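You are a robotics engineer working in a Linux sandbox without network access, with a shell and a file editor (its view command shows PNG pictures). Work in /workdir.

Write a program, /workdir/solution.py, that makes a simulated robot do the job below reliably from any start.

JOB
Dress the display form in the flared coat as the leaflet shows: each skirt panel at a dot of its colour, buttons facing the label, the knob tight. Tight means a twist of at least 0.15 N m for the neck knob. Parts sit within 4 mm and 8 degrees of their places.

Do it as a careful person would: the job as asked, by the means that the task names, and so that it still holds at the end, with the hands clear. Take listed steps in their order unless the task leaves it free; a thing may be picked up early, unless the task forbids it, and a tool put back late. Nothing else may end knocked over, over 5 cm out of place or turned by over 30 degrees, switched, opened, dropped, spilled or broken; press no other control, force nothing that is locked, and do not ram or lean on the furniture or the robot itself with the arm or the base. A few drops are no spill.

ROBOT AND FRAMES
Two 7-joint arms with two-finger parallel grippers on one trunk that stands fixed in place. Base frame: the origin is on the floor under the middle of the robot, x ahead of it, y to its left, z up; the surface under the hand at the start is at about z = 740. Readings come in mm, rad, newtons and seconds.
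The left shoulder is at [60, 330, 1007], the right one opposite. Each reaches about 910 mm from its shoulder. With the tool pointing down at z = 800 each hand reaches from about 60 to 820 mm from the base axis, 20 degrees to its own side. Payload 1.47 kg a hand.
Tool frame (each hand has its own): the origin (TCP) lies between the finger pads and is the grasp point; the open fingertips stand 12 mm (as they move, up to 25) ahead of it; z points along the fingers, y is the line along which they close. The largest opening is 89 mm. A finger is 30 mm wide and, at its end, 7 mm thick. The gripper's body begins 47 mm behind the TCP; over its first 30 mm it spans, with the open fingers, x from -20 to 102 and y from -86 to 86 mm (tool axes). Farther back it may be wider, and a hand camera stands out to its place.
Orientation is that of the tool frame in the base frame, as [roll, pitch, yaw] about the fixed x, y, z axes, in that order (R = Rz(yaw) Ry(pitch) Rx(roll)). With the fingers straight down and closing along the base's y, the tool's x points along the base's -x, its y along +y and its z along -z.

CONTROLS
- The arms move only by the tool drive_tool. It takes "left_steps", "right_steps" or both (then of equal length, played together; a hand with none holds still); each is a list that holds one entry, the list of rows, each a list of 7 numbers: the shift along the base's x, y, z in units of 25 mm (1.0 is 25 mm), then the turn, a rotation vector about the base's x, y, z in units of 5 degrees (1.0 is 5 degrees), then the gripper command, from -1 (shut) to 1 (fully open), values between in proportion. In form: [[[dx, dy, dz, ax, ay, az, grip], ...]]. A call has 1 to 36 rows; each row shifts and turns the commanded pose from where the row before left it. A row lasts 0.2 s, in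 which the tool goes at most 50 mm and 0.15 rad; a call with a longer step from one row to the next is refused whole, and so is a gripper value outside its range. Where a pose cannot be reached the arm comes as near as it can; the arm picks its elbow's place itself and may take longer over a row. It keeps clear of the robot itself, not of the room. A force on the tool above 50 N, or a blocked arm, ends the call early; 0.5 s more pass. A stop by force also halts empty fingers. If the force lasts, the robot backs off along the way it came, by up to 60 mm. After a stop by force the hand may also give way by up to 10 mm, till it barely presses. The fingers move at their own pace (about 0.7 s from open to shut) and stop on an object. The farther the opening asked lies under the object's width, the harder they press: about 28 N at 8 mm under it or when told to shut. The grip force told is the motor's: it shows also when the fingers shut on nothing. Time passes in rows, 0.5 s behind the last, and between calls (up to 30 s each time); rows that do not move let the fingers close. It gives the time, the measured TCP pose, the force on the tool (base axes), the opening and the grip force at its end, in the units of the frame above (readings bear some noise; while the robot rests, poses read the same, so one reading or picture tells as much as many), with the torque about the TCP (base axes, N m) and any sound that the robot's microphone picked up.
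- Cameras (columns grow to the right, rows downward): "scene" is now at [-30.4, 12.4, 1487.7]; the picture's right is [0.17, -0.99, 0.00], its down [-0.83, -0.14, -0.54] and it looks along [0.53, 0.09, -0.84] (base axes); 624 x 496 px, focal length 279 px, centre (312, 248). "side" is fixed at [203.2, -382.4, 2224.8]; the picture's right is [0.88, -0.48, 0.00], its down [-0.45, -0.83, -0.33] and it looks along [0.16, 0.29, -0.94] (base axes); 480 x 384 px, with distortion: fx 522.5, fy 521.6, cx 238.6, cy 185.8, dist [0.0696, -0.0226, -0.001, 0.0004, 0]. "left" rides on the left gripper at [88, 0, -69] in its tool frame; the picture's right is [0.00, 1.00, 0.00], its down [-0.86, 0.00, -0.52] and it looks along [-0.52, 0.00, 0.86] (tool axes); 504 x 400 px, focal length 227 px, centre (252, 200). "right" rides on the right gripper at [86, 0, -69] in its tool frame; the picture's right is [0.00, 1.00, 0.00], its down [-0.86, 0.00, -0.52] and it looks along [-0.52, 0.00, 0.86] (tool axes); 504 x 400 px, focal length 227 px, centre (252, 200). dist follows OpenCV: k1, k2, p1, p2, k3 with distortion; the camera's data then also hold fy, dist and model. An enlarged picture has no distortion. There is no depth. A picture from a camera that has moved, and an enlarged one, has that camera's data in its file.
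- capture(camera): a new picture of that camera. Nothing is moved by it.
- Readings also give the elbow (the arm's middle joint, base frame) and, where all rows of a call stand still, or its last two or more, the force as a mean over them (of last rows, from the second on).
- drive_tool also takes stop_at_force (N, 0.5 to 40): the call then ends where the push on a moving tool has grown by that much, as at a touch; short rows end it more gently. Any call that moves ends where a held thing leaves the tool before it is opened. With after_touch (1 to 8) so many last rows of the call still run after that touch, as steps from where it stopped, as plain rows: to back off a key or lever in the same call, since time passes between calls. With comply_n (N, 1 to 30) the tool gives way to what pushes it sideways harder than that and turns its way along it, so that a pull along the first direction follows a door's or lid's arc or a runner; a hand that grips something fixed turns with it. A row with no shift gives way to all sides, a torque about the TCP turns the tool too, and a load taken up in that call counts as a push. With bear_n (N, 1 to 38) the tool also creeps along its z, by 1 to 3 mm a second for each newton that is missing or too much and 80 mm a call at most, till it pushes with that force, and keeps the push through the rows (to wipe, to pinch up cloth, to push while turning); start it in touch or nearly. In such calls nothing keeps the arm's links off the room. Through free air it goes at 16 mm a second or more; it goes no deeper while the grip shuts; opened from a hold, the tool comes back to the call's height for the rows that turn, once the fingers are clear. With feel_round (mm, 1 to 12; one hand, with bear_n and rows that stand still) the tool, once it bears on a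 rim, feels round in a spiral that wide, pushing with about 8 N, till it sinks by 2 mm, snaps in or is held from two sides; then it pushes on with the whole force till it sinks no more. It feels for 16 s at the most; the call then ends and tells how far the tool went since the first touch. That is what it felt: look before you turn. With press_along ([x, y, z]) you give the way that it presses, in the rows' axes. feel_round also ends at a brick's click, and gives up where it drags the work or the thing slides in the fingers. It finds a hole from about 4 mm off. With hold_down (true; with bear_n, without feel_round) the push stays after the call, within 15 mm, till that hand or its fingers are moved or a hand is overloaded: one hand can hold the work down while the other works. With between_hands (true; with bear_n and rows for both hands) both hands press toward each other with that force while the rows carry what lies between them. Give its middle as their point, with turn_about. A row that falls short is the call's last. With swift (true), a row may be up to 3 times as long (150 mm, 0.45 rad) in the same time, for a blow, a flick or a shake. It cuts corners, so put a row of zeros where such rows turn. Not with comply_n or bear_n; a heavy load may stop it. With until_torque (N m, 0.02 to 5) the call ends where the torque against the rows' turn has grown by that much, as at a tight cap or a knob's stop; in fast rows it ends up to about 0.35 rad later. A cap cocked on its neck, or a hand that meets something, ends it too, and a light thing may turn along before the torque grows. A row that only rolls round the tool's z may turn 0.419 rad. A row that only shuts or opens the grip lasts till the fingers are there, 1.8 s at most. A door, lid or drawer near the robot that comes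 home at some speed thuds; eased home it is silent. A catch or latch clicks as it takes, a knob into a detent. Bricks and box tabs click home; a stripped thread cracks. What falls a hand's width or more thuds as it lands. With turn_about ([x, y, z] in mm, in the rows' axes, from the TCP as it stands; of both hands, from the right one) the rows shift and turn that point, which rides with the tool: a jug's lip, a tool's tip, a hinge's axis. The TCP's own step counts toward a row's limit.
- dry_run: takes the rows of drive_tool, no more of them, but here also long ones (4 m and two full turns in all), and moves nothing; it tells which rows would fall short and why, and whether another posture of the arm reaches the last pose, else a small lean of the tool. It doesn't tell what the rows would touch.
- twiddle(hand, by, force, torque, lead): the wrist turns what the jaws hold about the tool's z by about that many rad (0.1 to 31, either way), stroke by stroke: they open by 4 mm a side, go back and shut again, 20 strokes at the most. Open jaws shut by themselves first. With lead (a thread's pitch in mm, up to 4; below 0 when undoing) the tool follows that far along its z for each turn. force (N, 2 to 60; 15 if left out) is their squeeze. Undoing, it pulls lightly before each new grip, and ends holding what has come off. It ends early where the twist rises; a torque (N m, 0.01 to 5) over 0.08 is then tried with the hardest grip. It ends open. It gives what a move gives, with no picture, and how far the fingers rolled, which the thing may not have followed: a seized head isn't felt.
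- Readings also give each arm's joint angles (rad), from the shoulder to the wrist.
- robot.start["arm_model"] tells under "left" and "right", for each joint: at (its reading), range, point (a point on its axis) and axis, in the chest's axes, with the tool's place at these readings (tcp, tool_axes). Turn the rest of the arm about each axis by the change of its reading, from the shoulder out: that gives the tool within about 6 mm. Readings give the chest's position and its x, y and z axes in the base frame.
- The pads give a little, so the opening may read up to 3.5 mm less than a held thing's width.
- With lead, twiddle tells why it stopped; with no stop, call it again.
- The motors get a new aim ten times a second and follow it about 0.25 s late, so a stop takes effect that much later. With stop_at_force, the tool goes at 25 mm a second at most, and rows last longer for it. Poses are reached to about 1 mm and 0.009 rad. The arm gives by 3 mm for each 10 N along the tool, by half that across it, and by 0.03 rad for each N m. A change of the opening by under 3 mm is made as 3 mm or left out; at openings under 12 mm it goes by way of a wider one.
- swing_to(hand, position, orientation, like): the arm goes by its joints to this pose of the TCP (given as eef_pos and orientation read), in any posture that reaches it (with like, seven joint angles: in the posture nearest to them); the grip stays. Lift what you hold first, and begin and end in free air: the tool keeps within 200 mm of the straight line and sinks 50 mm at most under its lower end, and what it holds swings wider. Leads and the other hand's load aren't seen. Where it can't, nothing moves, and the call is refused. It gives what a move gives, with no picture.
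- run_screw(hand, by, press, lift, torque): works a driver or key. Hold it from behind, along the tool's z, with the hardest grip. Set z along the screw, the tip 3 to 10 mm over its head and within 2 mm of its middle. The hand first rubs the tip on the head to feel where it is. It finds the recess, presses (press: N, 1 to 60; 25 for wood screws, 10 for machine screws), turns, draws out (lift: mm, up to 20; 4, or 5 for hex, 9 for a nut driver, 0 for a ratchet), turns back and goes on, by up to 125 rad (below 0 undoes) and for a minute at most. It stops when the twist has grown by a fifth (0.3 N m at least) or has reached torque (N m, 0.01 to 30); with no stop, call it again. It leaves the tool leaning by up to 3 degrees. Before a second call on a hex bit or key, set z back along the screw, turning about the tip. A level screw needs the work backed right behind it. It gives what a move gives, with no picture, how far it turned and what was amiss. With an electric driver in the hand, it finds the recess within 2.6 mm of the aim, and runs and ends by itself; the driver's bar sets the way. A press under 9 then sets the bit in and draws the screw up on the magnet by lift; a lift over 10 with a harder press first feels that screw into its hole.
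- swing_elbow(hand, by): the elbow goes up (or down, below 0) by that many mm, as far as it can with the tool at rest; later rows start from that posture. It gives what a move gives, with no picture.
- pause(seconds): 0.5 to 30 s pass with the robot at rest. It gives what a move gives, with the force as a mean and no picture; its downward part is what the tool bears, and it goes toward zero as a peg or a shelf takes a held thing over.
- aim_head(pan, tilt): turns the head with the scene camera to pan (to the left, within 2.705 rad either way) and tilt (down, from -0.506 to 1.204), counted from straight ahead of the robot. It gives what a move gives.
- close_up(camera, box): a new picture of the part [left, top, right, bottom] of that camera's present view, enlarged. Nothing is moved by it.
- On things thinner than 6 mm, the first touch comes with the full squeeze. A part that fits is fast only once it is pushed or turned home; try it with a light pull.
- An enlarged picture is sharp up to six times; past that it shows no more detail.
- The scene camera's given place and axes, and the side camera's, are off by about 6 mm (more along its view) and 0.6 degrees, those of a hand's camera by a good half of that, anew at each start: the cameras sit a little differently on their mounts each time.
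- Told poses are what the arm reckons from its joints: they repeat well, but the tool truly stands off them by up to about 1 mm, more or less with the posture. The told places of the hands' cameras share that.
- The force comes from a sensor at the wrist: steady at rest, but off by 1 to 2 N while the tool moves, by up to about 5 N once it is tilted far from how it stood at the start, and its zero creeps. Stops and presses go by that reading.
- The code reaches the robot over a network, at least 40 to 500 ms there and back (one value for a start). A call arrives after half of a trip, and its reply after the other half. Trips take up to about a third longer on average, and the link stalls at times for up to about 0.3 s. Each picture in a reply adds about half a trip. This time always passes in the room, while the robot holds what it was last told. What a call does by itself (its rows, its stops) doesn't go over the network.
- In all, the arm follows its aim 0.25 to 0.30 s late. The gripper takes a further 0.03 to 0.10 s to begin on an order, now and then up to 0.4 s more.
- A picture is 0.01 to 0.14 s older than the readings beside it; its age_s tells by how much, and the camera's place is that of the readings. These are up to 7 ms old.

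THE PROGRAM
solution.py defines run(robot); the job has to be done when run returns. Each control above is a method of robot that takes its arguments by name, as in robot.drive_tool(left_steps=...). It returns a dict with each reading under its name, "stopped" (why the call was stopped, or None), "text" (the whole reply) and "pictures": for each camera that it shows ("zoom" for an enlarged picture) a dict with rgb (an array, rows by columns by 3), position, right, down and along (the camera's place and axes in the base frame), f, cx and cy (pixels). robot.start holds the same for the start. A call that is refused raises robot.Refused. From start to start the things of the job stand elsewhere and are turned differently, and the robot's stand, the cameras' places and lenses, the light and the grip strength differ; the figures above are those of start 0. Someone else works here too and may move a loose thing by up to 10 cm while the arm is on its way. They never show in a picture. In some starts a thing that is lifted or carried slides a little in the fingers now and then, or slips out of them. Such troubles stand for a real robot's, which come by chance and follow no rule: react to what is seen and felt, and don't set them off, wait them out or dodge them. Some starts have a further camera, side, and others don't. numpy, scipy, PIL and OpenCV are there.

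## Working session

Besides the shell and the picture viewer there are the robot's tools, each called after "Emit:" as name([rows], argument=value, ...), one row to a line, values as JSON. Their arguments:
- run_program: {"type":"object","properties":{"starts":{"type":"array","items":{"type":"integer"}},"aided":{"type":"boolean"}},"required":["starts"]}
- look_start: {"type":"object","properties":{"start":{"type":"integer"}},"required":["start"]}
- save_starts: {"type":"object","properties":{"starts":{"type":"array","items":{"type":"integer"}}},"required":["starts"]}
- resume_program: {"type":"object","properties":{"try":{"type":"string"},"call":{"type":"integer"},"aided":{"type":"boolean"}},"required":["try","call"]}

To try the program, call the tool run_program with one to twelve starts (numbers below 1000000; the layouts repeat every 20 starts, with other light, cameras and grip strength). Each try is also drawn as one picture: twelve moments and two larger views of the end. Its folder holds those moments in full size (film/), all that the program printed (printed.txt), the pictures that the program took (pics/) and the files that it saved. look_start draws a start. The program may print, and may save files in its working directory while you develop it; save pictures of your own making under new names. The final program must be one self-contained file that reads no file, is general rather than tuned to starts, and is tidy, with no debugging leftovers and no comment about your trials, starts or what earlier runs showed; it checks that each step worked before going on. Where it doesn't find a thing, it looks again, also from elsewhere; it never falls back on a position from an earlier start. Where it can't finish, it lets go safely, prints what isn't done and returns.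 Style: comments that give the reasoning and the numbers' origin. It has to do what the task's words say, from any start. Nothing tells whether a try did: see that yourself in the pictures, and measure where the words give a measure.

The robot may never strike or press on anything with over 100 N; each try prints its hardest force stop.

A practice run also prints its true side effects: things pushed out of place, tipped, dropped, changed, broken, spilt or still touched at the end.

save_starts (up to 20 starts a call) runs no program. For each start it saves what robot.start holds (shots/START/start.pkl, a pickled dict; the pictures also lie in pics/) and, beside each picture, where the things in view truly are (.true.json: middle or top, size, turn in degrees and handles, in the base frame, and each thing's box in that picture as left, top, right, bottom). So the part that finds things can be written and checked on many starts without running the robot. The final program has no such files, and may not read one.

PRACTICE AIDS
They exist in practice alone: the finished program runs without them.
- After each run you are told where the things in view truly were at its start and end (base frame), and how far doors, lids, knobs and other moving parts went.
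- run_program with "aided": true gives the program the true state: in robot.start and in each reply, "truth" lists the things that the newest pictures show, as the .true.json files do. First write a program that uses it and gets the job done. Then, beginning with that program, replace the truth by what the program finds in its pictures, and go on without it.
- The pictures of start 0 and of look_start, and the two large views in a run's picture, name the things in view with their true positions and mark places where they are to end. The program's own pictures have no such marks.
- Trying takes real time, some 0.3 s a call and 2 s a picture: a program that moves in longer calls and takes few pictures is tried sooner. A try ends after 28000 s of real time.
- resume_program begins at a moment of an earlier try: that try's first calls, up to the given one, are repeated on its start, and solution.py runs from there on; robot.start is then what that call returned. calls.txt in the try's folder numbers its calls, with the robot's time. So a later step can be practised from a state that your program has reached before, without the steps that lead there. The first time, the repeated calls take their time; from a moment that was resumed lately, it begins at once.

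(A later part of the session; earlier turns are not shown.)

```bash
cd /workdir && cat src/d_arm.py
```

```text
# ---------------------------------------------------------------------------------------------
# The arms: kinematics, clearance and motion
# ---------------------------------------------------------------------------------------------

def block(T, half):
    """An obstacle, given as its distance from points: a box about the pose T."""
    back = inv(T)

    def distance(points):
        out = np.abs(apply(back, points)) - half
        return np.linalg.norm(np.maximum(out, 0), axis=-1) + np.minimum(out.max(-1), 0)
    return distance


def column(T, r0, r1, height):
    """An obstacle: a cone or cylinder that stands on the pose T."""
    back, slope = inv(T), height / np.hypot(height, r0 - r1)

    def distance(points):
        p = apply(back, points)
        side = (np.hypot(p[..., 0], p[..., 1]) - np.interp(p[..., 2], (0, height), (r0, r1))) * slope
        end = np.maximum(-p[..., 2], p[..., 2] - height)
        return np.hypot(np.maximum(side, 0), np.maximum(end, 0)) + np.minimum(np.maximum(side, end), 0)
    return distance


def clearance(balls, obstacles):
    """The least gap between balls (..., n, 4: centre and radius) and the obstacles."""
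    least = np.full(balls.shape[:-2], 500.0)
    for distance in obstacles:
        least = np.minimum(least, (distance(balls[..., :3]) - balls[..., 3]).min(-1))
    return least


def ball_gap(a, b):
    d = np.linalg.norm(a[..., :, None, :3] - b[..., None, :, :3], axis=-1)
    return (d - a[..., :, None, 3] - b[..., None, :, 3]).min((-1, -2))


def carried(balls, R, p):
    centres = np.einsum("...ij,nj->...ni", R, balls[:, :3]) + p[..., None, :]
    return np.concatenate([centres, np.broadcast_to(balls[:, 3:], centres.shape[:-1] + (1,))], -1)


def placed(balls, T):
    return carried(balls, T[..., :3, :3], T[..., :3, 3])


def about(axis, angle):
    """Rotations about the y (1) or the z (2) axis for an array of angles."""
    i, j = (axis + 1) % 3, (axis + 2) % 3
    R = np.zeros(np.shape(angle) + (3, 3))
    R[..., axis, axis] = 1
    R[..., i, i] = R[..., j, j] = np.cos(angle)
    R[..., j, i], R[..., i, j] = np.sin(angle), -np.sin(angle)
    return R


OPEN = 89.0


def tip(width):
    """How far the fingertips stand ahead of the TCP. They ride on 55 mm cranks, which gives the
    12 mm (open) to 25 mm of the robot's description."""
    return np.sqrt(55.0 ** 2 - (width / 2 - 9.0) ** 2) - 30.0


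def hand_balls(width):
    """Balls that cover the gripper and its camera, in the tool's axes, drawn from pictures of it.
    Those at the fingers are small, since the fingers work close to things."""
    end = tip(width)
    out, back = (np.interp(width, (0, 45, OPEN), v) for v in ((42, 60, 76), (44, 51, 66)))     # the knuckles
    balls = [(0, 0, -140, 44), (93, 0, -82, 25), (70, 0, -96, 14), (50, 0, -110, 16)]
    for s in (-1, 1):
        y = s * width / 2
        balls += [(0, s * 18, -112, 39), (0, s * 26, -86, 30), (0, s * 10, -66, 23), (0, s * 31, -66, 23),
                  (-43, s * 8, -90, 20), (-43, s * 8, -110, 20), (0, s * out, -back, 15),
                  (0, s * (24 + out / 2), -back - 11, 14), (0, y + s * 27, end - 62, 15), (0, y + s * 11, end - 49, 15)]
        balls += [(x, y + s * 9, end - d, 6.5) for x in (-4, 4) for d in (14, 24, 34)]
        balls += [(x, y + s * 3.8, end - d, 3.9) for x in (-11.8, -6, 0, 6, 11.8) for d in (3.8, 10, 18, 27, 37)]
    return np.array(balls, float)


class Arm:
    # The links at zero joint angles, as the arm model in robot.start gives them: shoulder to elbow,
    # elbow to wrist, wrist to TCP. The odd joints turn about z, the even ones about y.
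    UPPER, FORE, HAND = np.array([[52.5, 0, 293], [-77.5, 0, 342.5], [-76, 0, 247]])
    FLIP = np.diag([-1.0, -1, 1])
    # Either arm waits out to its side, pointing down, clear of the other's work and of the head's sight.
    REST = np.array([-1.25, -0.2, 0, 1.75, 0, 1.6, 0])
    # Balls that cover the right arm's links, drawn from pictures; the left arm is its mirror image.
    BALLS = [np.array(b, float) for b in (
        [(0, -30, 100, 80), (0, 0, 170, 62), (25, 0, 235, 60), (52, 0, 293, 62)],
        [(0, -75, 0, 58), (-45, -60, 50, 60), (-77, -20, 110, 58), (-77, 0, 170, 52)],
        [(0, -5, -140, 50), (0, -42, -100, 42), (0, -70, -50, 38), (0, -60, 0, 46)],
        [(0, -5, 0, 48), (0, 18, 0, 44), (-40, 0, 5, 46), (-76, 0, 0, 46), (-76, 0, 35, 46), (-76, 0, 70, 43)])]

    def __init__(self, rig, name):
        self.rig, self.name = rig, name
        model = rig.now["arm_model"][name]
        self.side = 1 if name == "left" else -1
        self.shoulder = np.add(rig.now["chest position"], model["point"][0])
        self.limits = np.array(model["range"]).T
        self.limits[1, 3] = 2.9         # folded farther, the forearm comes too near the arm's own base
        self.signs = np.where(np.arange(7) % 2, 1.0, np.sign(model["axis"][0][2]))
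        self.order = OPEN               # the opening last asked for
        self.load = np.zeros((0, 4))    # balls round what the hand holds, in the tool's axes
        self.aim = self.tool            # the pose last asked for
        self.barred = []                # postures that it has failed to reach
        self._links = [Link(np.eye(4))]
        # The camera's mount, as the first picture tells it, good to some mm and 0.4 degrees.
        self.mount = Link(inv(self.tool) @ camera_pose(rig.now["pictures"][name]), (4.0, 0.007))

    def reading(self, what):
        return np.array(self.rig.now[f"{self.name}_{what}"], float)

    @property
    def tool(self):
        return pose(self.reading("eef_pos"), Rotation.from_euler("xyz", self.reading("orientation")).as_matrix())

    @property
    def links(self):
        """The tool's pose for fits: it truly stands off the told one by about 0.5 mm and 0.1 degree."""
        if max(gap(self._links[0].prior, self.tool) * np.array([1, 200])) > 0.15:
            self._links = [Link(self.tool, (0.5, 0.0015))]
        return self._links

    @property
    def q(self):
        return self.reading("joint angles")

    @property
    def width(self):
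        return float(self.reading("width"))

    @property
    def other(self):
        return self.rig.arms["right" if self.name == "left" else "left"]

    # --- kinematics

    def frames(self, q):
        """For postures (..., 7): the axes after each joint, and elbow, wrist, TCP and tool axes."""
        q, R = np.asarray(q) * self.signs, [np.eye(3)]
        for j in range(7):
            R.append(R[-1] @ about(1 if j % 2 else 2, q[..., j]))
        elbow = self.shoulder + R[3] @ self.UPPER
        wrist = elbow + R[4] @ self.FORE
        return R, elbow, wrist, wrist + R[6] @ self.HAND, R[7] @ self.FLIP

    def tool_at(self, q):
        return pose(*self.frames(q)[3:])

    def postures(self, T, step=0.025):
        """All postures that reach T. The last joint is stepped through its range. That fixes the
        wrist, its distance gives the elbow's angle, and the forearm has to be square to joint 6."""
        q7 = np.arange(*self.limits[:, 6], step)
        R6 = T[:3, :3] @ self.FLIP @ about(2, -q7)
        wrist = T[:3, 3] - R6 @ self.HAND - self.shoulder
        a, b, d = np.linalg.norm(self.UPPER), np.linalg.norm(self.FORE), np.linalg.norm(wrist, axis=1)
        bend = (d * d - a * a - b * b) / (2 * a * b)
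        q7, R6, wrist, d, bend = (v[np.abs(bend) < 1] for v in (q7, R6, wrist, d, bend))
        q4 = np.arccos(bend) + np.arctan2(*self.UPPER[::2]) - np.arctan2(*self.FORE[::2])
        line = (about(1, -q4) @ self.UPPER + self.FORE) / d[:, None]
        u, axis6 = unit(wrist), R6[:, :, 1]
        part = np.sum(u * axis6, 1)
        across = unit(axis6 - part[:, None] * u)
        cos = -line[:, 2] * part / (line[:, 0] * np.sqrt(1.000001 - part ** 2))
        found = []
        for way in (1, -1):
            m = cos[:, None] * across + way * np.sqrt(np.clip(1 - cos * cos, 0, 1))[:, None] * np.cross(u, across)
            z4, x4 = line[:, 2:] * u + line[:, :1] * m, line[:, :1] * u - line[:, 2:] * m
            R4 = np.stack([x4, np.cross(z4, x4), z4], -1)
            R3, M = R4 @ about(1, -q4), np.swapaxes(R4, 1, 2) @ R6
            for s in (1, -1):
                q = self.signs * np.column_stack([
                    np.arctan2(s * R3[:, 1, 2], s * R3[:, 0, 2]), s * np.arccos(np.clip(R3[:, 2, 2], -1, 1)),
                    np.arctan2(s * R3[:, 2, 1], -s * R3[:, 2, 0]), q4, np.arctan2(-M[:, 0, 1], M[:, 1, 1]),
                    np.arctan2(-M[:, 2, 0], M[:, 2, 2]), q7])
                found.append(q[(np.abs(cos) <= 1) & (self.slack(q) > 0.06)])
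        return np.concatenate(found)

    def may_reach(self, T):
        """A quick first test: the wrist lies on a circle round the tool's axis, the arm spans 649 mm."""
        p = apply(inv(T), self.shoulder)
        return np.hypot(np.hypot(p[0], p[1]) + self.HAND[0], p[2] + self.HAND[2]) < 649

    def slack(self, q):
        return np.minimum(q - self.limits[0], self.limits[1] - q).min(-1)

    def link_balls(self, q):
        R, elbow, wrist, _, _ = self.frames(q)
        bases = (np.broadcast_to(self.shoulder, elbow.shape), elbow, wrist, wrist)
        return np.concatenate([carried(b * [1, -self.side, 1, 1], R[3 + i], bases[i])
                               for i, b in enumerate(self.BALLS)], -2)

    def balls(self):
        """The whole arm as it stands."""
        return np.vstack([self.link_balls(self.q), placed(hand_balls(self.width), self.tool)])

    def rough_balls(self, q):
        """The links and four balls for the hand: enough to keep the robot clear of itself."""
        hand = np.array([(0, 0, -110, 58), (88, 0, -69, 24), (0, 48, -35, 52), (0, -48, -35, 52)], float)
        _, _, _, p, R = self.frames(q)
        return np.concatenate([self.link_balls(q), carried(hand, R, p)], -2)

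    def room_for_links(self, q, obstacles, other):
        """The least gap between the links and the room, or within the robot, for postures (n, 7), with the
        other arm in the posture other. The robot's own guard wants some 40 mm more between its parts."""
        balls = self.rough_balls(q)
        trunk = [column(pose(self.shoulder - 300 * Z), 75, 90, 370)]
        mast = [column(shift(-45, 0, 700), 55, 55, 900), column(shift(-30, 0, 1400), 130, 130, 250)]
        return np.min([clearance(balls[:, :-4], obstacles), clearance(balls, mast), clearance(balls[:, 8:], trunk) - 25,
                       ball_gap(balls[:, -4:], balls[:, :11]), ball_gap(balls[:, 12:], balls[:, :3]),
                       ball_gap(balls, self.other.rough_balls(other)) - 55], 0)

    def best_postures(self, T, obstacles, near=None, other=None, count=1):
        """The most comfortable clear postures at T with their costs: far from the joints' limits and
        from singular postures, the elbow up, and not far from the posture near."""
        q = self.postures(T)
        for barred in self.barred:
            q = q[np.abs(q - barred).max(1) > 0.5]
        if not len(q):
            return []
        R, elbow, wrist, p, _ = self.frames(q)
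        cost = (12 * np.clip(0.35 - self.slack(q), 0, 1) + 5 * np.clip(0.85 - q[:, 3], 0, 1)
                + np.clip(1150 - elbow[:, 2], 0, 500) / 120 + np.clip(200 - self.side * elbow[:, 1], 0, 500) / 100)
        if near is not None:
            cost += 0.25 * np.abs(q - near).sum(1)
        order = np.argsort(cost)
        order = np.r_[order[:24:2], order[24::max(1, len(q) // 30)]]
        q, cost = q[order], cost[order]
        joints = np.stack([R[j + 1][order][:, :, 1 if j % 2 else 2] for j in range(7)], 1)
        pivots = np.stack([np.broadcast_to(self.shoulder, (len(q), 3))] * 3
                          + [elbow[order], wrist[order], wrist[order], p[order]], 1)
        jacobian = np.concatenate([np.cross(joints, T[:3, 3] - pivots) / 300, joints], -1)
        room = self.room_for_links(q, obstacles, self.other.q if other is None else other)
        cost += 25 * np.clip(0.15 - np.linalg.svd(jacobian, compute_uv=False)[:, -1], 0, 1)
        cost += np.clip(45 - room, 0, 45) / 15
        chosen = []
        for i in np.argsort(cost):
            if room[i] > 10 and all(np.abs(q[i] - c).max() > 0.7 for c, _ in chosen) and len(chosen) < count:
                chosen.append((q[i], cost[i]))
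        return chosen

    def follow(self, q, path, obstacles, other):
        """The posture in which straight moves from q through these poses end, or None if they can't."""
        for T in path:
            start = self.tool_at(q)
            distance, angle = gap(start, T)
            n = int(max(distance / 50, angle / 0.3)) + 1
            for i in range(1, n + 1):
                options = self.postures(between(start, T, i / n), 0.015)
                if not len(options):
                    return None
                moved = np.linalg.norm(options - q, axis=1)
                q = options[moved.argmin()]
                if moved.min() > 0.75 or self.room_for_links(q[None], obstacles, other)[0] < 6:
                    return None
        return q

    # --- motion

    def room(self, q, obstacles):
        """The least gap for the whole arm and its load. The robot guards against itself as well, so
        less room is asked for there."""
        _, _, _, p, R = self.frames(q)
        hand = carried(np.vstack([hand_balls(self.width), self.load]), R, p)
        return np.min([clearance(hand, obstacles), clearance(self.link_balls(q), obstacles),
                       self.room_for_links(q, [], self.other.q) + 15], 0)

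    def strays(self, *route):
        """How far the TCP leaves the box between the ends of a route of postures. What slips out of the
        hand should fall a short way, and onto the table, so this is kept small."""
        p = self.frames(np.vstack([np.linspace(a, b, 12) for a, b in zip(route, route[1:])]))[3]
        return np.linalg.norm(p - np.clip(p, np.minimum(p[0], p[-1]), np.maximum(p[0], p[-1])), axis=1).max()

    def route(self, goal, obstacles):
        """Postures that lead from here to the goal with 25 mm to spare, except near the ends, or None.
        Postures picked at random are joined to those that can be reached from either end."""
        ends, rng = np.array([self.q, goal]), np.random.default_rng(0)
        margins = self.room(ends, obstacles) - 2

        def clear(a, b):
            q = np.linspace(a, b, int(np.abs(b - a) @ [700, 700, 500, 550, 300, 320, 110] / 22) + 3)
            needed = np.minimum((margins + 40 * np.abs(q[:, None] - ends).sum(2)).min(1), 25)
            return all(np.all(self.room(q[k::3], obstacles) >= needed[k::3]) for k in (1, 0, 2))

        trees, best, least = [[[end]] for end in ends], None, np.inf
        if clear(*ends):
            best, least = list(ends), self.strays(*ends)
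        for i in range(1500):
            if best and (not len(self.load) or least < 40 + i / 3):
                break
            via = ends[0] + rng.uniform(-0.1, 1.1) * (goal - ends[0]) + rng.normal(size=7) * min(0.15 + i / 300, 1.0)
            if i % 3 == 2:
                via = trees[i % 2][rng.integers(len(trees[i % 2]))][-1] + 0.3 * rng.normal(size=7)
            if self.slack(via) < 0.1 or via[3] < 0.6 or self.strays(ends[0], via, goal) > least or self.room(via[None], obstacles) < 28:
                continue
            halves = []
            for tree in trees:
                nearest = min(tree, key=lambda way: np.abs(way[-1] - via).sum())
                for way in tree[:1] + [nearest] * (nearest is not tree[0]):
                    if clear(way[-1], via):
                        halves.append(way)
                        tree.append(way + [via])
                        break
            if len(halves) == 2 and self.strays(*(route := halves[0] + [via] + halves[1][::-1])) < least:
                best, least = route, self.strays(*route)
        return best and best[1:]

    def swing(self, goal, obstacles):
        """Goes to a posture along a clear route."""
        if np.abs(goal - self.q).max() < 0.01:
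            return
        route = self.route(goal, obstacles)
        if route is None or not all(self._leg(q) for q in route):
            self.barred.append(goal)
            raise Failed(f"there is no clear way for the {self.name} arm")

    def _leg(self, q, halvings=5):
        """swing_to chooses its own way once the joints' straight way strays or sinks too far, so a leg
        is halved till it stays well inside those bounds, and also where swing_to refuses it."""
        start, T = self.q, self.tool_at(q)
        p = self.frames(np.linspace(start, q, 15))[3]
        strays = np.linalg.norm(p - np.linspace(p[0], p[-1], 15), axis=1).max()
        if strays < 110 and p[:, 2].min() > min(p[0, 2], p[-1, 2]) - 25:
            try:
                reply = self.rig.call("swing_to", hand=self.name, position=T[:3, 3].tolist(), like=q.tolist(),
                                      orientation=Rotation.from_matrix(T[:3, :3]).as_euler("xyz").tolist())
                self.aim = self.tool if reply["stopped"] else T
                if reply["stopped"]:
                    raise Failed(f"the {self.name} arm's swing ended early: {reply['stopped']}")
                return np.abs(self.q - q).max() < 0.7
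            except self.rig.robot.Refused:
                if np.abs(q - start).max() < 0.3 or not halvings:       # so short a leg is as good as straight
                    return self.move(T) and gap(self.tool, T)[0] < 6
        return halvings > 0 and self._leg((start + q) / 2, halvings - 1) and self._leg(q, halvings - 1)

    def drive(self, steps, **options):
        """Plays steps (shift in mm, rotation vector in rad) at the opening last asked for. Tells
        whether they ran to their end."""
        rows = [[*(s[:3] / 25), *(s[3:] / (5 * DEG)), 2 * self.order / OPEN - 1] for s in steps]
        for i in range(0, len(rows), 36):
            if self.rig.call("drive_tool", **{f"{self.name}_steps": [np.array(rows[i:i + 36]).tolist()]}, **options)["stopped"]:
                self.aim = self.tool
                return False
        return True

    def move(self, *path, speed=100.0, trim=False, **options):
        """Straight moves through these poses at about so many mm a second. The robot adds each row to
        its last aim, not to where the tool is; trim makes up for what the tool has lagged behind."""
        here, steps = self.aim, []
        if trim or max(gap(here, self.tool) * np.array([1, 100])) > 2.5:
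            here = self.tool
        for T in path:
            step = np.r_[T[:3, 3] - here[:3, 3], rotvec(T[:3, :3] @ here[:3, :3].T)]
            n = int(max(np.linalg.norm(step[:3]), 200 * np.linalg.norm(step[3:])) / (0.2 * speed)) + 1
            steps += [step / n] * n
            self.aim = pose(self.aim[:3, 3] + step[:3], spin(step[3:]) @ self.aim[:3, :3])
            here = T
        if max(gap(self.aim, here) * np.array([1, 100])) > 2.5:
            self.aim = here
        return self.drive(steps, **options)

    def grip(self, width):
        if width != self.order:
            self.order = float(np.clip(width, 0, OPEN))
            self.drive([np.zeros(6)])
        return self.width


def camera_pose(picture):
    return pose(picture["position"], axes(picture["along"], picture["right"]))


class Rig:
    """The robot with its newest readings."""

    def __init__(self, robot):
        self.robot, self.now = robot, dict(robot.start)
        self.arms = {name: Arm(self, name) for name in HANDS}

    def call(self, control, **arguments):
        reply = getattr(self.robot, control)(**arguments)
        self.now.update(reply)
        return reply
```

```bash
cd /workdir && cat src/e_world.py
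```

```text
# ---------------------------------------------------------------------------------------------
# The table and what is on it
# ---------------------------------------------------------------------------------------------

# How unsure a pose is before a fit: mm along x, y, z, then rad about them.
RESTING = (5, 5, 1.5, 0.02, 0.02, 0.15)
TIPPED = (5, 5, 4, 0.15, 0.15, 0.15)
SETTLED = (0.3, 0.006)
MAT_THICKNESS = 9.0


class Thing(Body):
    """A thing of the job. It lies by itself, or it rides on a carrier: an arm or another thing."""

    def __init__(self, kind, T):
        self.kind, self.shape = kind, kind.shape
        self.carrier, self.own = None, [Link(T)]
        self.seat, self.sits = None, False      # the seat that it was left in, and whether it sits well

    @property
    def links(self):
        return (self.carrier.links if self.carrier else []) + self.own

    @property
    def middle(self):
        return apply(self.T, self.kind.middle)

    @property
    def corners(self):
        return apply(self.T, self.kind.skin[::len(self.kind.skin) // 150])

    def rides(self, other):
        """Whether it moves with the other, an arm or a thing."""
        return other is self or (self.carrier is not None and (
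            self.carrier is other or (isinstance(self.carrier, Thing) and self.carrier.rides(other))))

    def put(self, T, carrier=None):
        self.carrier = carrier
        self.own = [Link(inv(chained(carrier.links)) @ T if carrier else T)]

    def loosen(self, sigma, frame=None):
        """Lets fits move it by about sigma in a frame's axes; by default, level ones at its middle."""
        frame = pose(self.middle) if frame is None else frame
        base = chained(self.carrier.links) if self.carrier else np.eye(4)
        self.own = [Link(inv(base) @ frame, sigma), Link(inv(frame) @ self.T)]
        return self

    def distance(self, points):
        return self.kind.bulk.distance(apply(inv(self.T), points))


class World:
    def __init__(self, rig):
        self.rig, self.arms = rig, list(rig.arms.values())
        self.things, self.form = [], None
        self.table, self.mat, self.mat_half = 740.0, None, None
        self.scene_camera = Link(camera_pose(rig.now["pictures"]["scene"]), (7.0, 0.011))
        self.casts = {}
        # Till it has been seen, everything as high as the form may stand anywhere on the table.
        self.clutter = [Shape().box(320, 1300, -900, 900, 440, 1040)]

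    def obstacles(self, but=None):
        """All that stands still, without one thing and what rides on it."""
        ground = [lambda points: points[..., 2] - self.table]
        if self.mat is not None:
            ground.append(block(self.mat @ shift(z=-20), np.r_[self.mat_half + 1.5, 20]))
        standing = [t for t in self.things if not any(map(t.rides, (but, *self.arms)))]
        return ground + [t.distance for t in self.clutter + standing]

    def beyond_mat(self, points):
        """How far points lie outside the mat's outline; below zero inside it."""
        return (np.abs(apply(inv(self.mat), points)[..., :2]) - self.mat_half).max(-1)

    def over_table(self, point):
        """The table's front edge is near the mat's; to the sides and behind it reaches farther."""
        return self.beyond_mat(point) < 200 and apply(inv(self.mat), point)[0] > -self.mat_half[0] - 40

    def set_down(self, kind, T):
        """T, raised or lowered till the thing touches the mat or the table."""
        skin = apply(T, kind.skin)
        return shift(z=np.max(self.table + MAT_THICKNESS * (self.beyond_mat(skin) < 0) - skin[:, 2])) @ T

    # --- pictures

    def blockers(self):
        return self.things + [Body(Balls(np.vstack([arm.balls() for arm in self.arms])))]

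    def photo(self, arm, points=None, margin=10.0):
        """A picture from an arm's camera, or without an arm from the head's, enlarged to show the
        points with a margin (mm) round them."""
        name = arm.name if arm else "scene"
        # Calibrated on the form alone, the head's camera stays some mm off elsewhere, picture by picture.
        head = Link(self.scene_camera.T, (1.5, 0.002)) if self.scene_camera.sigma is None else self.scene_camera
        links = arm.links + [arm.mount] if arm else [head]
        whole = self.rig.robot.start["pictures"][name]
        size = np.array(whole["rgb"].shape[1::-1])
        c = apply(inv(chained(links)), np.zeros((0, 3)) if points is None else points)
        c = c[c[:, 2] > 30]
        share = 1.0
        if len(c):
            pixels = np.clip(whole["f"] * c[:, :2] / c[:, 2:] + [whole["cx"], whole["cy"]], 0, size)
            extent = np.ptp(pixels, axis=0) + 2 * margin * whole["f"] / np.median(c[:, 2])
            share = max(1 / 6, *(extent / size))     # it is sharp up to six times
        if share > 0.9:
            picture = self.rig.call("capture", camera=name)["pictures"][name]
        else:
            corner = np.clip((pixels.min(0) + pixels.max(0) - share * size) / 2, 0, (1 - share) * size)
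            box = [int(v) for v in (*corner, *(corner + share * size))]
            picture = self.rig.call("close_up", camera=name, box=box)["pictures"]["zoom"]
        if name not in self.casts:
            # Each camera's first picture shows the mat, the greenest thing by far.
            tint = tints(cv2.blur(picture["rgb"], (5, 5))[::2, ::2]).reshape(-1, 3)
            tint = tint[tint[:, 2] > 3.6]
            self.casts[name] = np.median(tint[tint[:, 0] < np.percentile(tint[:, 0], 1.5) + 0.06], 0) - MAT_TINT
        return View(picture, links, self.blockers(), self.casts[name])

    def park(self, arm):
        if np.abs(arm.q - Arm.REST).max() > 0.5 or gap(arm.tool, arm.tool_at(Arm.REST))[0] > 40:
            arm.swing(Arm.REST, self.obstacles())

    def vantage(self, arm, centre, distance, directions, sights=None, rolls=range(0, 360, 40)):
        """Brings an arm's camera to look at centre from the best of these directions that it can
        reach. Gives the direction, or None. Of the points in sights, most must then be in view."""
        obstacles, options = self.obstacles(), []
        held = [t.distance for t in self.things if t.carrier is arm.other]
        blockers = [b for b in self.things if b.carrier is not arm] + [Body(Balls(arm.other.balls()))]
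        for rank, direction in enumerate(directions):
            eye = centre + distance * direction
            if sights is not None:
                hidden = [b.shape.hides(apply(inv(b.T), sights), apply(inv(b.T), eye)) for b in blockers]
                if np.any(hidden, 0).mean() > 0.3:
                    continue
            for roll in rolls:
                # The fingers fill the picture's lower part, so centre is put a little above its middle.
                C = pose(eye, axes(-direction, np.cross(Z + 1e-3 * X, direction))) @ turn(Z, roll * DEG) @ turn(X, -0.15)
                T = C @ inv(arm.mount.T)
                hand = placed(np.vstack([hand_balls(arm.width), arm.load]), T)
                if clearance(hand, obstacles + held) > 20:
                    options += [(cost + 0.4 * rank, q, direction) for q, cost in arm.best_postures(T, obstacles + held, arm.q)]
            if options and min(o[0] for o in options) < 2.5 + 0.4 * rank:
                break
        for _, q, direction in sorted(options, key=lambda o: o[0])[:3]:
            if arm.route(q, obstacles + held) is not None:
                arm.swing(q, obstacles + held)
                return direction
        return None

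    def overlook(self, centre, distance, elevations, avoid=None, arms=None):
        """Has the nearer hand that can look at a spot, from the side of its shoulder if possible, and
        from well off the direction avoid. Gives the arm and the direction, or None twice."""
        for arm in sorted(arms or self.arms, key=lambda a: np.linalg.norm(a.shoulder - centre)):
            if len(arm.load):
                continue
            home = np.arctan2(*(arm.shoulder - centre)[1::-1])
            directions = [heading(home + a * DEG, e * DEG) for e in elevations for a in (0, 45, -45, 90, -90)]
            directions = [d for d in directions if avoid is None or d @ avoid < np.cos(35 * DEG)]
            self.park(arm.other)
            direction = self.vantage(arm, centre, distance, directions, centre + ring(15, 12, n=6))
            if direction is not None:
                return arm, direction
        return None, None

    # --- finding things

    def ways_to_lie(self, kind, T, eye):
        """A pose found at the mat's level may truly be on the mat, beside it, or tipped over its edge."""
        middle = apply(T, kind.middle)
        beyond = self.beyond_mat(middle)
        outward = unit([self.beyond_mat(middle + d) - beyond for d in np.eye(3)])
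        tipped = -8 < beyond < kind.radius and kind not in (FORM, RACK)
        ways = []
        for angle in (0, 12, 22, 32) if tipped else (0,):
            U = pose(middle) @ turn(np.cross(Z, outward), angle * DEG) @ pose(-middle) @ T
            drop = self.set_down(kind, U)[2, 3] - U[2, 3]
            ways.append((pose(drop * (middle - eye) / (middle - eye)[2]) @ U, TIPPED if tipped or T[2, 2] < 0.3 else RESTING))
        return ways

    @staticmethod
    def colour_share(thing, view):
        """The share of a thing's visible surface that has the right colour; small marks count for more."""
        skin, colours = (a[::len(a) // 800] for a in (thing.kind.skin, thing.kind.colours))
        likeness, seen = view.colours(apply(thing.T, skin), thing)
        seen &= ~thing.shape.hides(skin, apply(inv(thing.T), view.T[:3, 3])) & (colours != ANY)
        # Points that crowd together in the picture, as on a surface seen edge-on, count as one.
        cells = np.round(view.project(apply(thing.T, skin)) / (4 * view.scale(thing.middle))) @ [1, 1e4]
        _, cell = np.unique(cells, return_inverse=True)
        weight = seen / np.maximum(np.bincount(cell, seen), 1)[cell]
        weight /= np.sqrt(np.bincount(colours, weight, 6) + 1)[colours]
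        return weight @ likeness[np.arange(len(skin)), colours] / (weight.sum() + 1e-9)

    def merit(self, thing, views, doubt):
        """Fits a thing to pictures. Gives the share of its edges that were found, less where its colours
        are wrong. A true fit has about 0.9, a false one under 0.6."""
        shares, counts = np.array(fit([(view, thing) for view in views], doubt, 5)).T
        shares *= [min(1.0, self.colour_share(thing, view) / 0.7) for view in views]
        return shares @ counts / max(counts.sum(), 25)

    def spot(self, kind, view, centres, half, least=0.74):
        """Looks for a kind of thing in a picture, round these spots. Gives the best one, or None."""
        level = self.table + MAT_THICKNESS
        guesses = [g for c in centres for g in colour_search(view, kind, np.r_[c[:2], level], half)]
        tried, best = [], (least, None)
        for _, T in sorted(guesses, key=lambda g: -g[0]):
            middle = apply(T, kind.middle)
            alike = [np.linalg.norm(middle - m) < 10 and gap(T, U)[1] * kind.radius < 18 for m, U in tried]
            taken = any(np.mean(t.distance(apply(T, kind.skin[::20])) < 0) > 0.3 for t in self.things)
            if any(alike) or taken or not self.over_table(middle):
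                continue
            tried.append((middle, T))
            for U, sigma in self.ways_to_lie(kind, T, view.T[:3, 3]):
                thing = Thing(kind, U).loosen(sigma)
                slide(view, thing, thing.own[0], 5)
                best = max(best, (self.merit(thing, [view], 4), thing), key=lambda b: b[0])
            if len(tried) >= 20 or (best[0] > 0.88 and len(tried) >= 3):
                break
        return best[1]

    def tiles(self, rows, columns):
        """Spots spread over the mat and the table beside and behind it."""
        x, y = self.mat_half
        return [apply(self.mat, (u, v, 0)) for u in np.linspace(-x - 30, x + 130, 2 * rows + 1)[1::2]
                for v in np.linspace(-y - 170, y + 170, 2 * columns + 1)[1::2]]

    def search(self, kinds, near=None):
        """Finds one thing for each entry of kinds and adds it to the things: first with the head's camera,
        then from above with a hand's, and then once more from a lower angle. Gives those found."""
        kinds, found = list(kinds), []

        def look(view, centres, half):
            for kind in dict.fromkeys(kinds):
                while kind in kinds and (thing := self.spot(kind, view, centres, half)):
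                    thing.put(thing.T)
                    kinds.remove(kind)
                    for things in (found, self.things, view.blockers):
                        things.append(thing)

        if near is None:
            for arm in self.arms:
                self.park(arm)
            tiles = np.array(self.tiles(2, 4))
            for centres in (tiles[[0, 1, 4, 5]], tiles[[2, 3, 6, 7]]):
                look(self.photo(None, centres, 170), centres, 160)
            spots = sorted(tiles, key=lambda c: -np.linalg.norm(c - self.mat[:3, 3]))
        else:
            spots = [np.r_[near[:2], self.mat[2, 3]]] + sorted(self.tiles(2, 4), key=lambda c: np.linalg.norm(c - near))
        for elevations in ((80, 60), (50, 35)):
            for centre in spots:
                if not kinds:
                    return found
                arm, _ = self.overlook(centre, 380, elevations)
                if arm:
                    look(self.photo(arm, centre + ring(210, 0, n=8)), [centre], 175)
        return found

    # --- the first look round

    def find_mat(self, view):
        grid = survey_grid(np.array([600, 0, self.table + MAT_THICKNESS]), 340, 2.5)
        likeness, _ = view.colours(grid)
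        green = np.uint8(view.inside(view.project(grid)) & (likeness[..., GREEN] > 0.5))
        _, labels, stats, _ = cv2.connectedComponentsWithStats(cv2.morphologyEx(green, cv2.MORPH_OPEN, np.ones((3, 3))))
        if len(stats) < 2 or stats[1:, 4].max() < 10000:
            raise Failed("the mat is not to be seen")
        (x, y), sides, angle = cv2.minAreaRect(np.float32(grid[labels == 1 + stats[1:, 4].argmax(), :2]))
        quarters = round(angle / 90)
        self.mat = shift(x, y, grid[0, 0, 2]) @ turn(Z, (angle - 90 * quarters) * DEG)
        self.mat_half = np.roll(sides, quarters) / 2 + 1

    def find_form(self):
        """Finds the form, and by seeing it from several sides, how the cameras really sit on their mounts."""
        overview = self.photo(None, apply(self.mat, rectangle(-200, 200, -260, 260, 100)), 60)
        form = self.spot(FORM, overview, self.tiles(2, 4)[1:3] + self.tiles(2, 4)[5:7], 160, least=0.5)
        if form is None:
            raise Failed("the display form is not to be seen")
        self.form, self.things = form, [form]
        # From here on the unseen things are taken to be as high as the sleeve stand, and the leaflet behind.
        self.clutter = [Shape().box(-600, 600, -900, 900, -125, 125, T=self.mat)
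                        .box(self.mat_half[0], 600, -400, 400, 0, 250, T=self.mat)
                        .loft(ring(130, 0), ring(40, 290), T=form.T)]
        centre, views = apply(form.T, (0, 0, 100)), []
        for arm in self.arms:
            self.park(arm.other)
            home, rolls = np.arctan2(*(arm.shoulder - centre)[1::-1]), np.arange(0, 360, 30)
            for swing, elevation in ((-45, 35), (35, 40), (0, 70), (0, 45)):
                directions = [heading(home + (arm.side * -swing + a) * DEG, (elevation + e) * DEG)
                              for a, e in ((0, 0), (15, 8), (-15, 8), (0, 16))]
                # The last view is taken with the hand rolled a quarter turn from the one before.
                if (swing, elevation) == (0, 45) and views:
                    level = axes(-directions[0], np.cross(Z, directions[0]))
                    roll = yaw_of(level.T @ views[-1].T[:3, :3]) / DEG
                    rolls = roll + np.array([70, 100, -70, -100])
                if self.vantage(arm, centre, 340, directions, rolls=rolls) is not None:
                    views.append(self.photo(arm, form.corners, 35))
            if sum(v.links[-1] is arm.mount for v in views) < 3:
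                raise Failed(f"the {arm.name} hand cannot look at the form")
        tries, start = [], form.T
        for yaw in np.arange(0, FACE, 6 * DEG):
            form.put(start @ turn(Z, yaw))
            form.loosen((20, 20, 10, 0.005, 0.005, 0.1))
            tries.append((home_in(views[0], form, form.own[0], 30), form.T))
        T = max(tries, key=lambda t: t[0])[1]
        form.put(pose(T[:3, 3]) @ turn(Z, yaw_of(T)))
        form.loosen((30, 30, 10, 0.001, 0.001, 0.1))
        pairs = [(view, form) for view in views + [overview]]
        for doubt in (22, 8):
            # Each view is first laid on the form by itself; the joint fit then shares out its error.
            for view, _ in pairs:
                link = view.links[0]
                firm, link.sigma = link.sigma, np.repeat((15, 0.012), 3)
                home_in(view, form, link, doubt)
                link.sigma = firm
            fit(pairs, 1.5)
        self.read_marks(views)
        shares = [share for share, _ in fit(pairs, 1.0)]
        if np.median(shares) < 0.6:
            raise Failed("the form does not fit its pictures")
        for arm in self.arms:
            arm.mount = Link(arm.mount.T)
        self.scene_camera = Link(self.scene_camera.T)
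        self.table = form.T[2, 3] - BASE - MAT_THICKNESS

    def find_form_again(self):
        """The form has been pushed by up to 10 cm, with all that is on it."""
        for arm in self.arms:
            if not len(arm.load):
                self.park(arm)
        form, start = self.form, self.form.T
        view, tries = self.photo(None, form.corners, 130), []
        coat = [(view, t) for t in self.things if t.rides(form)]
        for step in survey_grid(np.zeros(3), 3, 36.0).reshape(-1, 3):
            form.put(pose(step) @ start)
            form.loosen((20, 20, 0.5, 0.002, 0.002, 0.1), form.T)
            slide(view, form, form.own[0], 22)
            form.put(pose((*form.T[:2, 3], start[2, 3]), start[:3, :3]))
            form.loosen((10, 10, 0.5, 0.002, 0.002, 0.1), form.T)
            shares, counts = np.array(fit(coat, 4, free=form.own[:1])).T
            tries.append((shares @ counts / max(counts.sum(), 1), form.T))
        share, T = max(tries, key=lambda t: t[0])
        form.put(T if share > 0.55 else start)
        if share <= 0.55:
            raise Failed("the form is not to be found again")

    def read_marks(self, views):
        """Turns the form's x axis to the gold label on its rim, and reads which faces have the red dots."""
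        def shown(points, weights):
            """The mean of a mix of tints over the pictures that show these points."""
            values = np.concatenate([tint[seen] @ weights for tint, seen in (v.surface(self.form, points) for v in views)])
            return values.mean() if len(values) >= len(points) else np.nan

        # The label is yellower and lighter than the dark wood of the rim.
        rim = np.array([100.5 * heading(a * DEG) + z * Z for a in range(-13, 14, 2) for z in (-5, -8, -11)])
        gold = np.array([shown(apply(turn(Z, k * FACE), rim), (0, 1, 0.5)) for k in range(10)])
        if np.nanmax(gold) < np.nanmedian(gold) + 0.14:
            raise Failed("the FRONT label is not to be seen")
        self.form.put(self.form.T @ turn(Z, np.nanargmax(gold) * FACE))
        self.form.loosen((30, 30, 10, 0.001, 0.001, 0.1))
        dots = np.array([dot(k) for k in range(10)])
        first = int(shown(dots[1::2], (1, 0, 0)) > shown(dots[0::2], (1, 0, 0)))
        self.faces = {RED: range(first, 10, 2), PALE: range(1 - first, 10, 2)}

    def find_clutter(self):
        """What else stands on the table: a heap of red cloth, and behind the mat the printed leaflet."""
        for arm in self.arms:
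            self.park(arm)
        view = self.photo(None, np.array(self.tiles(2, 4)[4:]), 200)
        self.clutter = []
        # The cloth is a dome about 70 mm high, so its outline is read at half that height.
        grid = survey_grid(self.mat[:3, 3] + 20 * Z, 200, 4.0)
        likeness, seen = view.colours(grid)
        red = cv2.morphologyEx(np.uint8(seen & (likeness[..., RED] > 0.5)), cv2.MORPH_OPEN, np.ones((5, 5)))
        _, labels, stats, _ = cv2.connectedComponentsWithStats(cv2.morphologyEx(red, cv2.MORPH_CLOSE, np.ones((5, 5))))
        for k in 1 + np.flatnonzero(stats[1:, 4] > 300):
            (x, y), radius = cv2.minEnclosingCircle(np.float32(grid[labels == k, :2]))
            self.clutter.append(Shape().loft(*(ring(share * radius, self.table + z, at=(x, y), n=12) for share, z in ((0.9, 0), (0.5, 75)))))
        # The leaflet's print is the only busy patch there. It leans back from its foot, 240 mm high.
        grid = survey_grid(np.r_[self.mat[:2, 3], self.table], 200, 3.0)
        likeness, seen = view.colours(grid)
        grey = cv2.remap(view.rgb[..., 1].astype(np.float32), view.project(grid).astype(np.float32), None, cv2.INTER_LINEAR)
        local = apply(inv(self.mat), grid)
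        behind = (local[..., 0] > self.mat_half[0] + 8) & (local[..., 0] < self.mat_half[0] + 170)
        plain = cv2.erode(np.uint8(seen & behind & (np.abs(local[..., 1]) < self.mat_half[1] - 60)), np.ones((5, 5)))
        busy = plain & (cv2.morphologyEx(grey, cv2.MORPH_GRADIENT, np.ones((3, 3))) > 25)
        busy &= ~cv2.dilate(np.uint8(likeness[..., RED] > 0.3), np.ones((11, 11)))
        busy = cv2.morphologyEx(cv2.morphologyEx(busy, cv2.MORPH_CLOSE, np.ones((15, 15))), cv2.MORPH_OPEN, np.ones((9, 9)))
        if busy.sum() > 200:
            card = grid[cv2.dilate(busy, np.ones((9, 9))) > 0, :2]
            outline = cv2.approxPolyDP(cv2.convexHull(np.float32(card)), 6, True)[:, 0]
            foot = np.column_stack([outline, np.full(len(outline), self.table)])
            self.clutter.append(Shape().loft(foot, foot + 240 * Z + 50 * self.mat[:3, 0]))

    def survey(self):
        for arm in self.arms:
            arm.move(shift(z=max(0.0, 1130 - arm.tool[2, 3])) @ arm.tool)
        for arm in sorted(self.arms, key=lambda a: -a.side * a.tool[1, 3]):
            self.park(arm)
        self.find_mat(self.photo(None))
        self.find_form()
        for arm in self.arms:
            self.park(arm)
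        self.find_mat(self.photo(None, apply(self.mat, rectangle(*np.outer(self.mat_half, (-1, 1)).ravel(), 0)), 40))
        wanted = [RACK, *[PANELS[RED]] * 5, *[PANELS[PALE]] * 5, BELT, BODICE, COLLAR, DISC, KNOB]
        for thing in self.search(wanted):
            wanted.remove(thing.kind)
        if wanted:
            raise Failed("not to be found: " + ", ".join(kind.name for kind in wanted))
        rack = self.of(RACK)[0]
        rack.shape = RACK.bulk
        self.things += [Thing(SLEEVE, rack.T @ hook) for hook in HOOKS]
        self.find_clutter()

    def of(self, kind):
        return [t for t in self.things if t.kind is kind]
```

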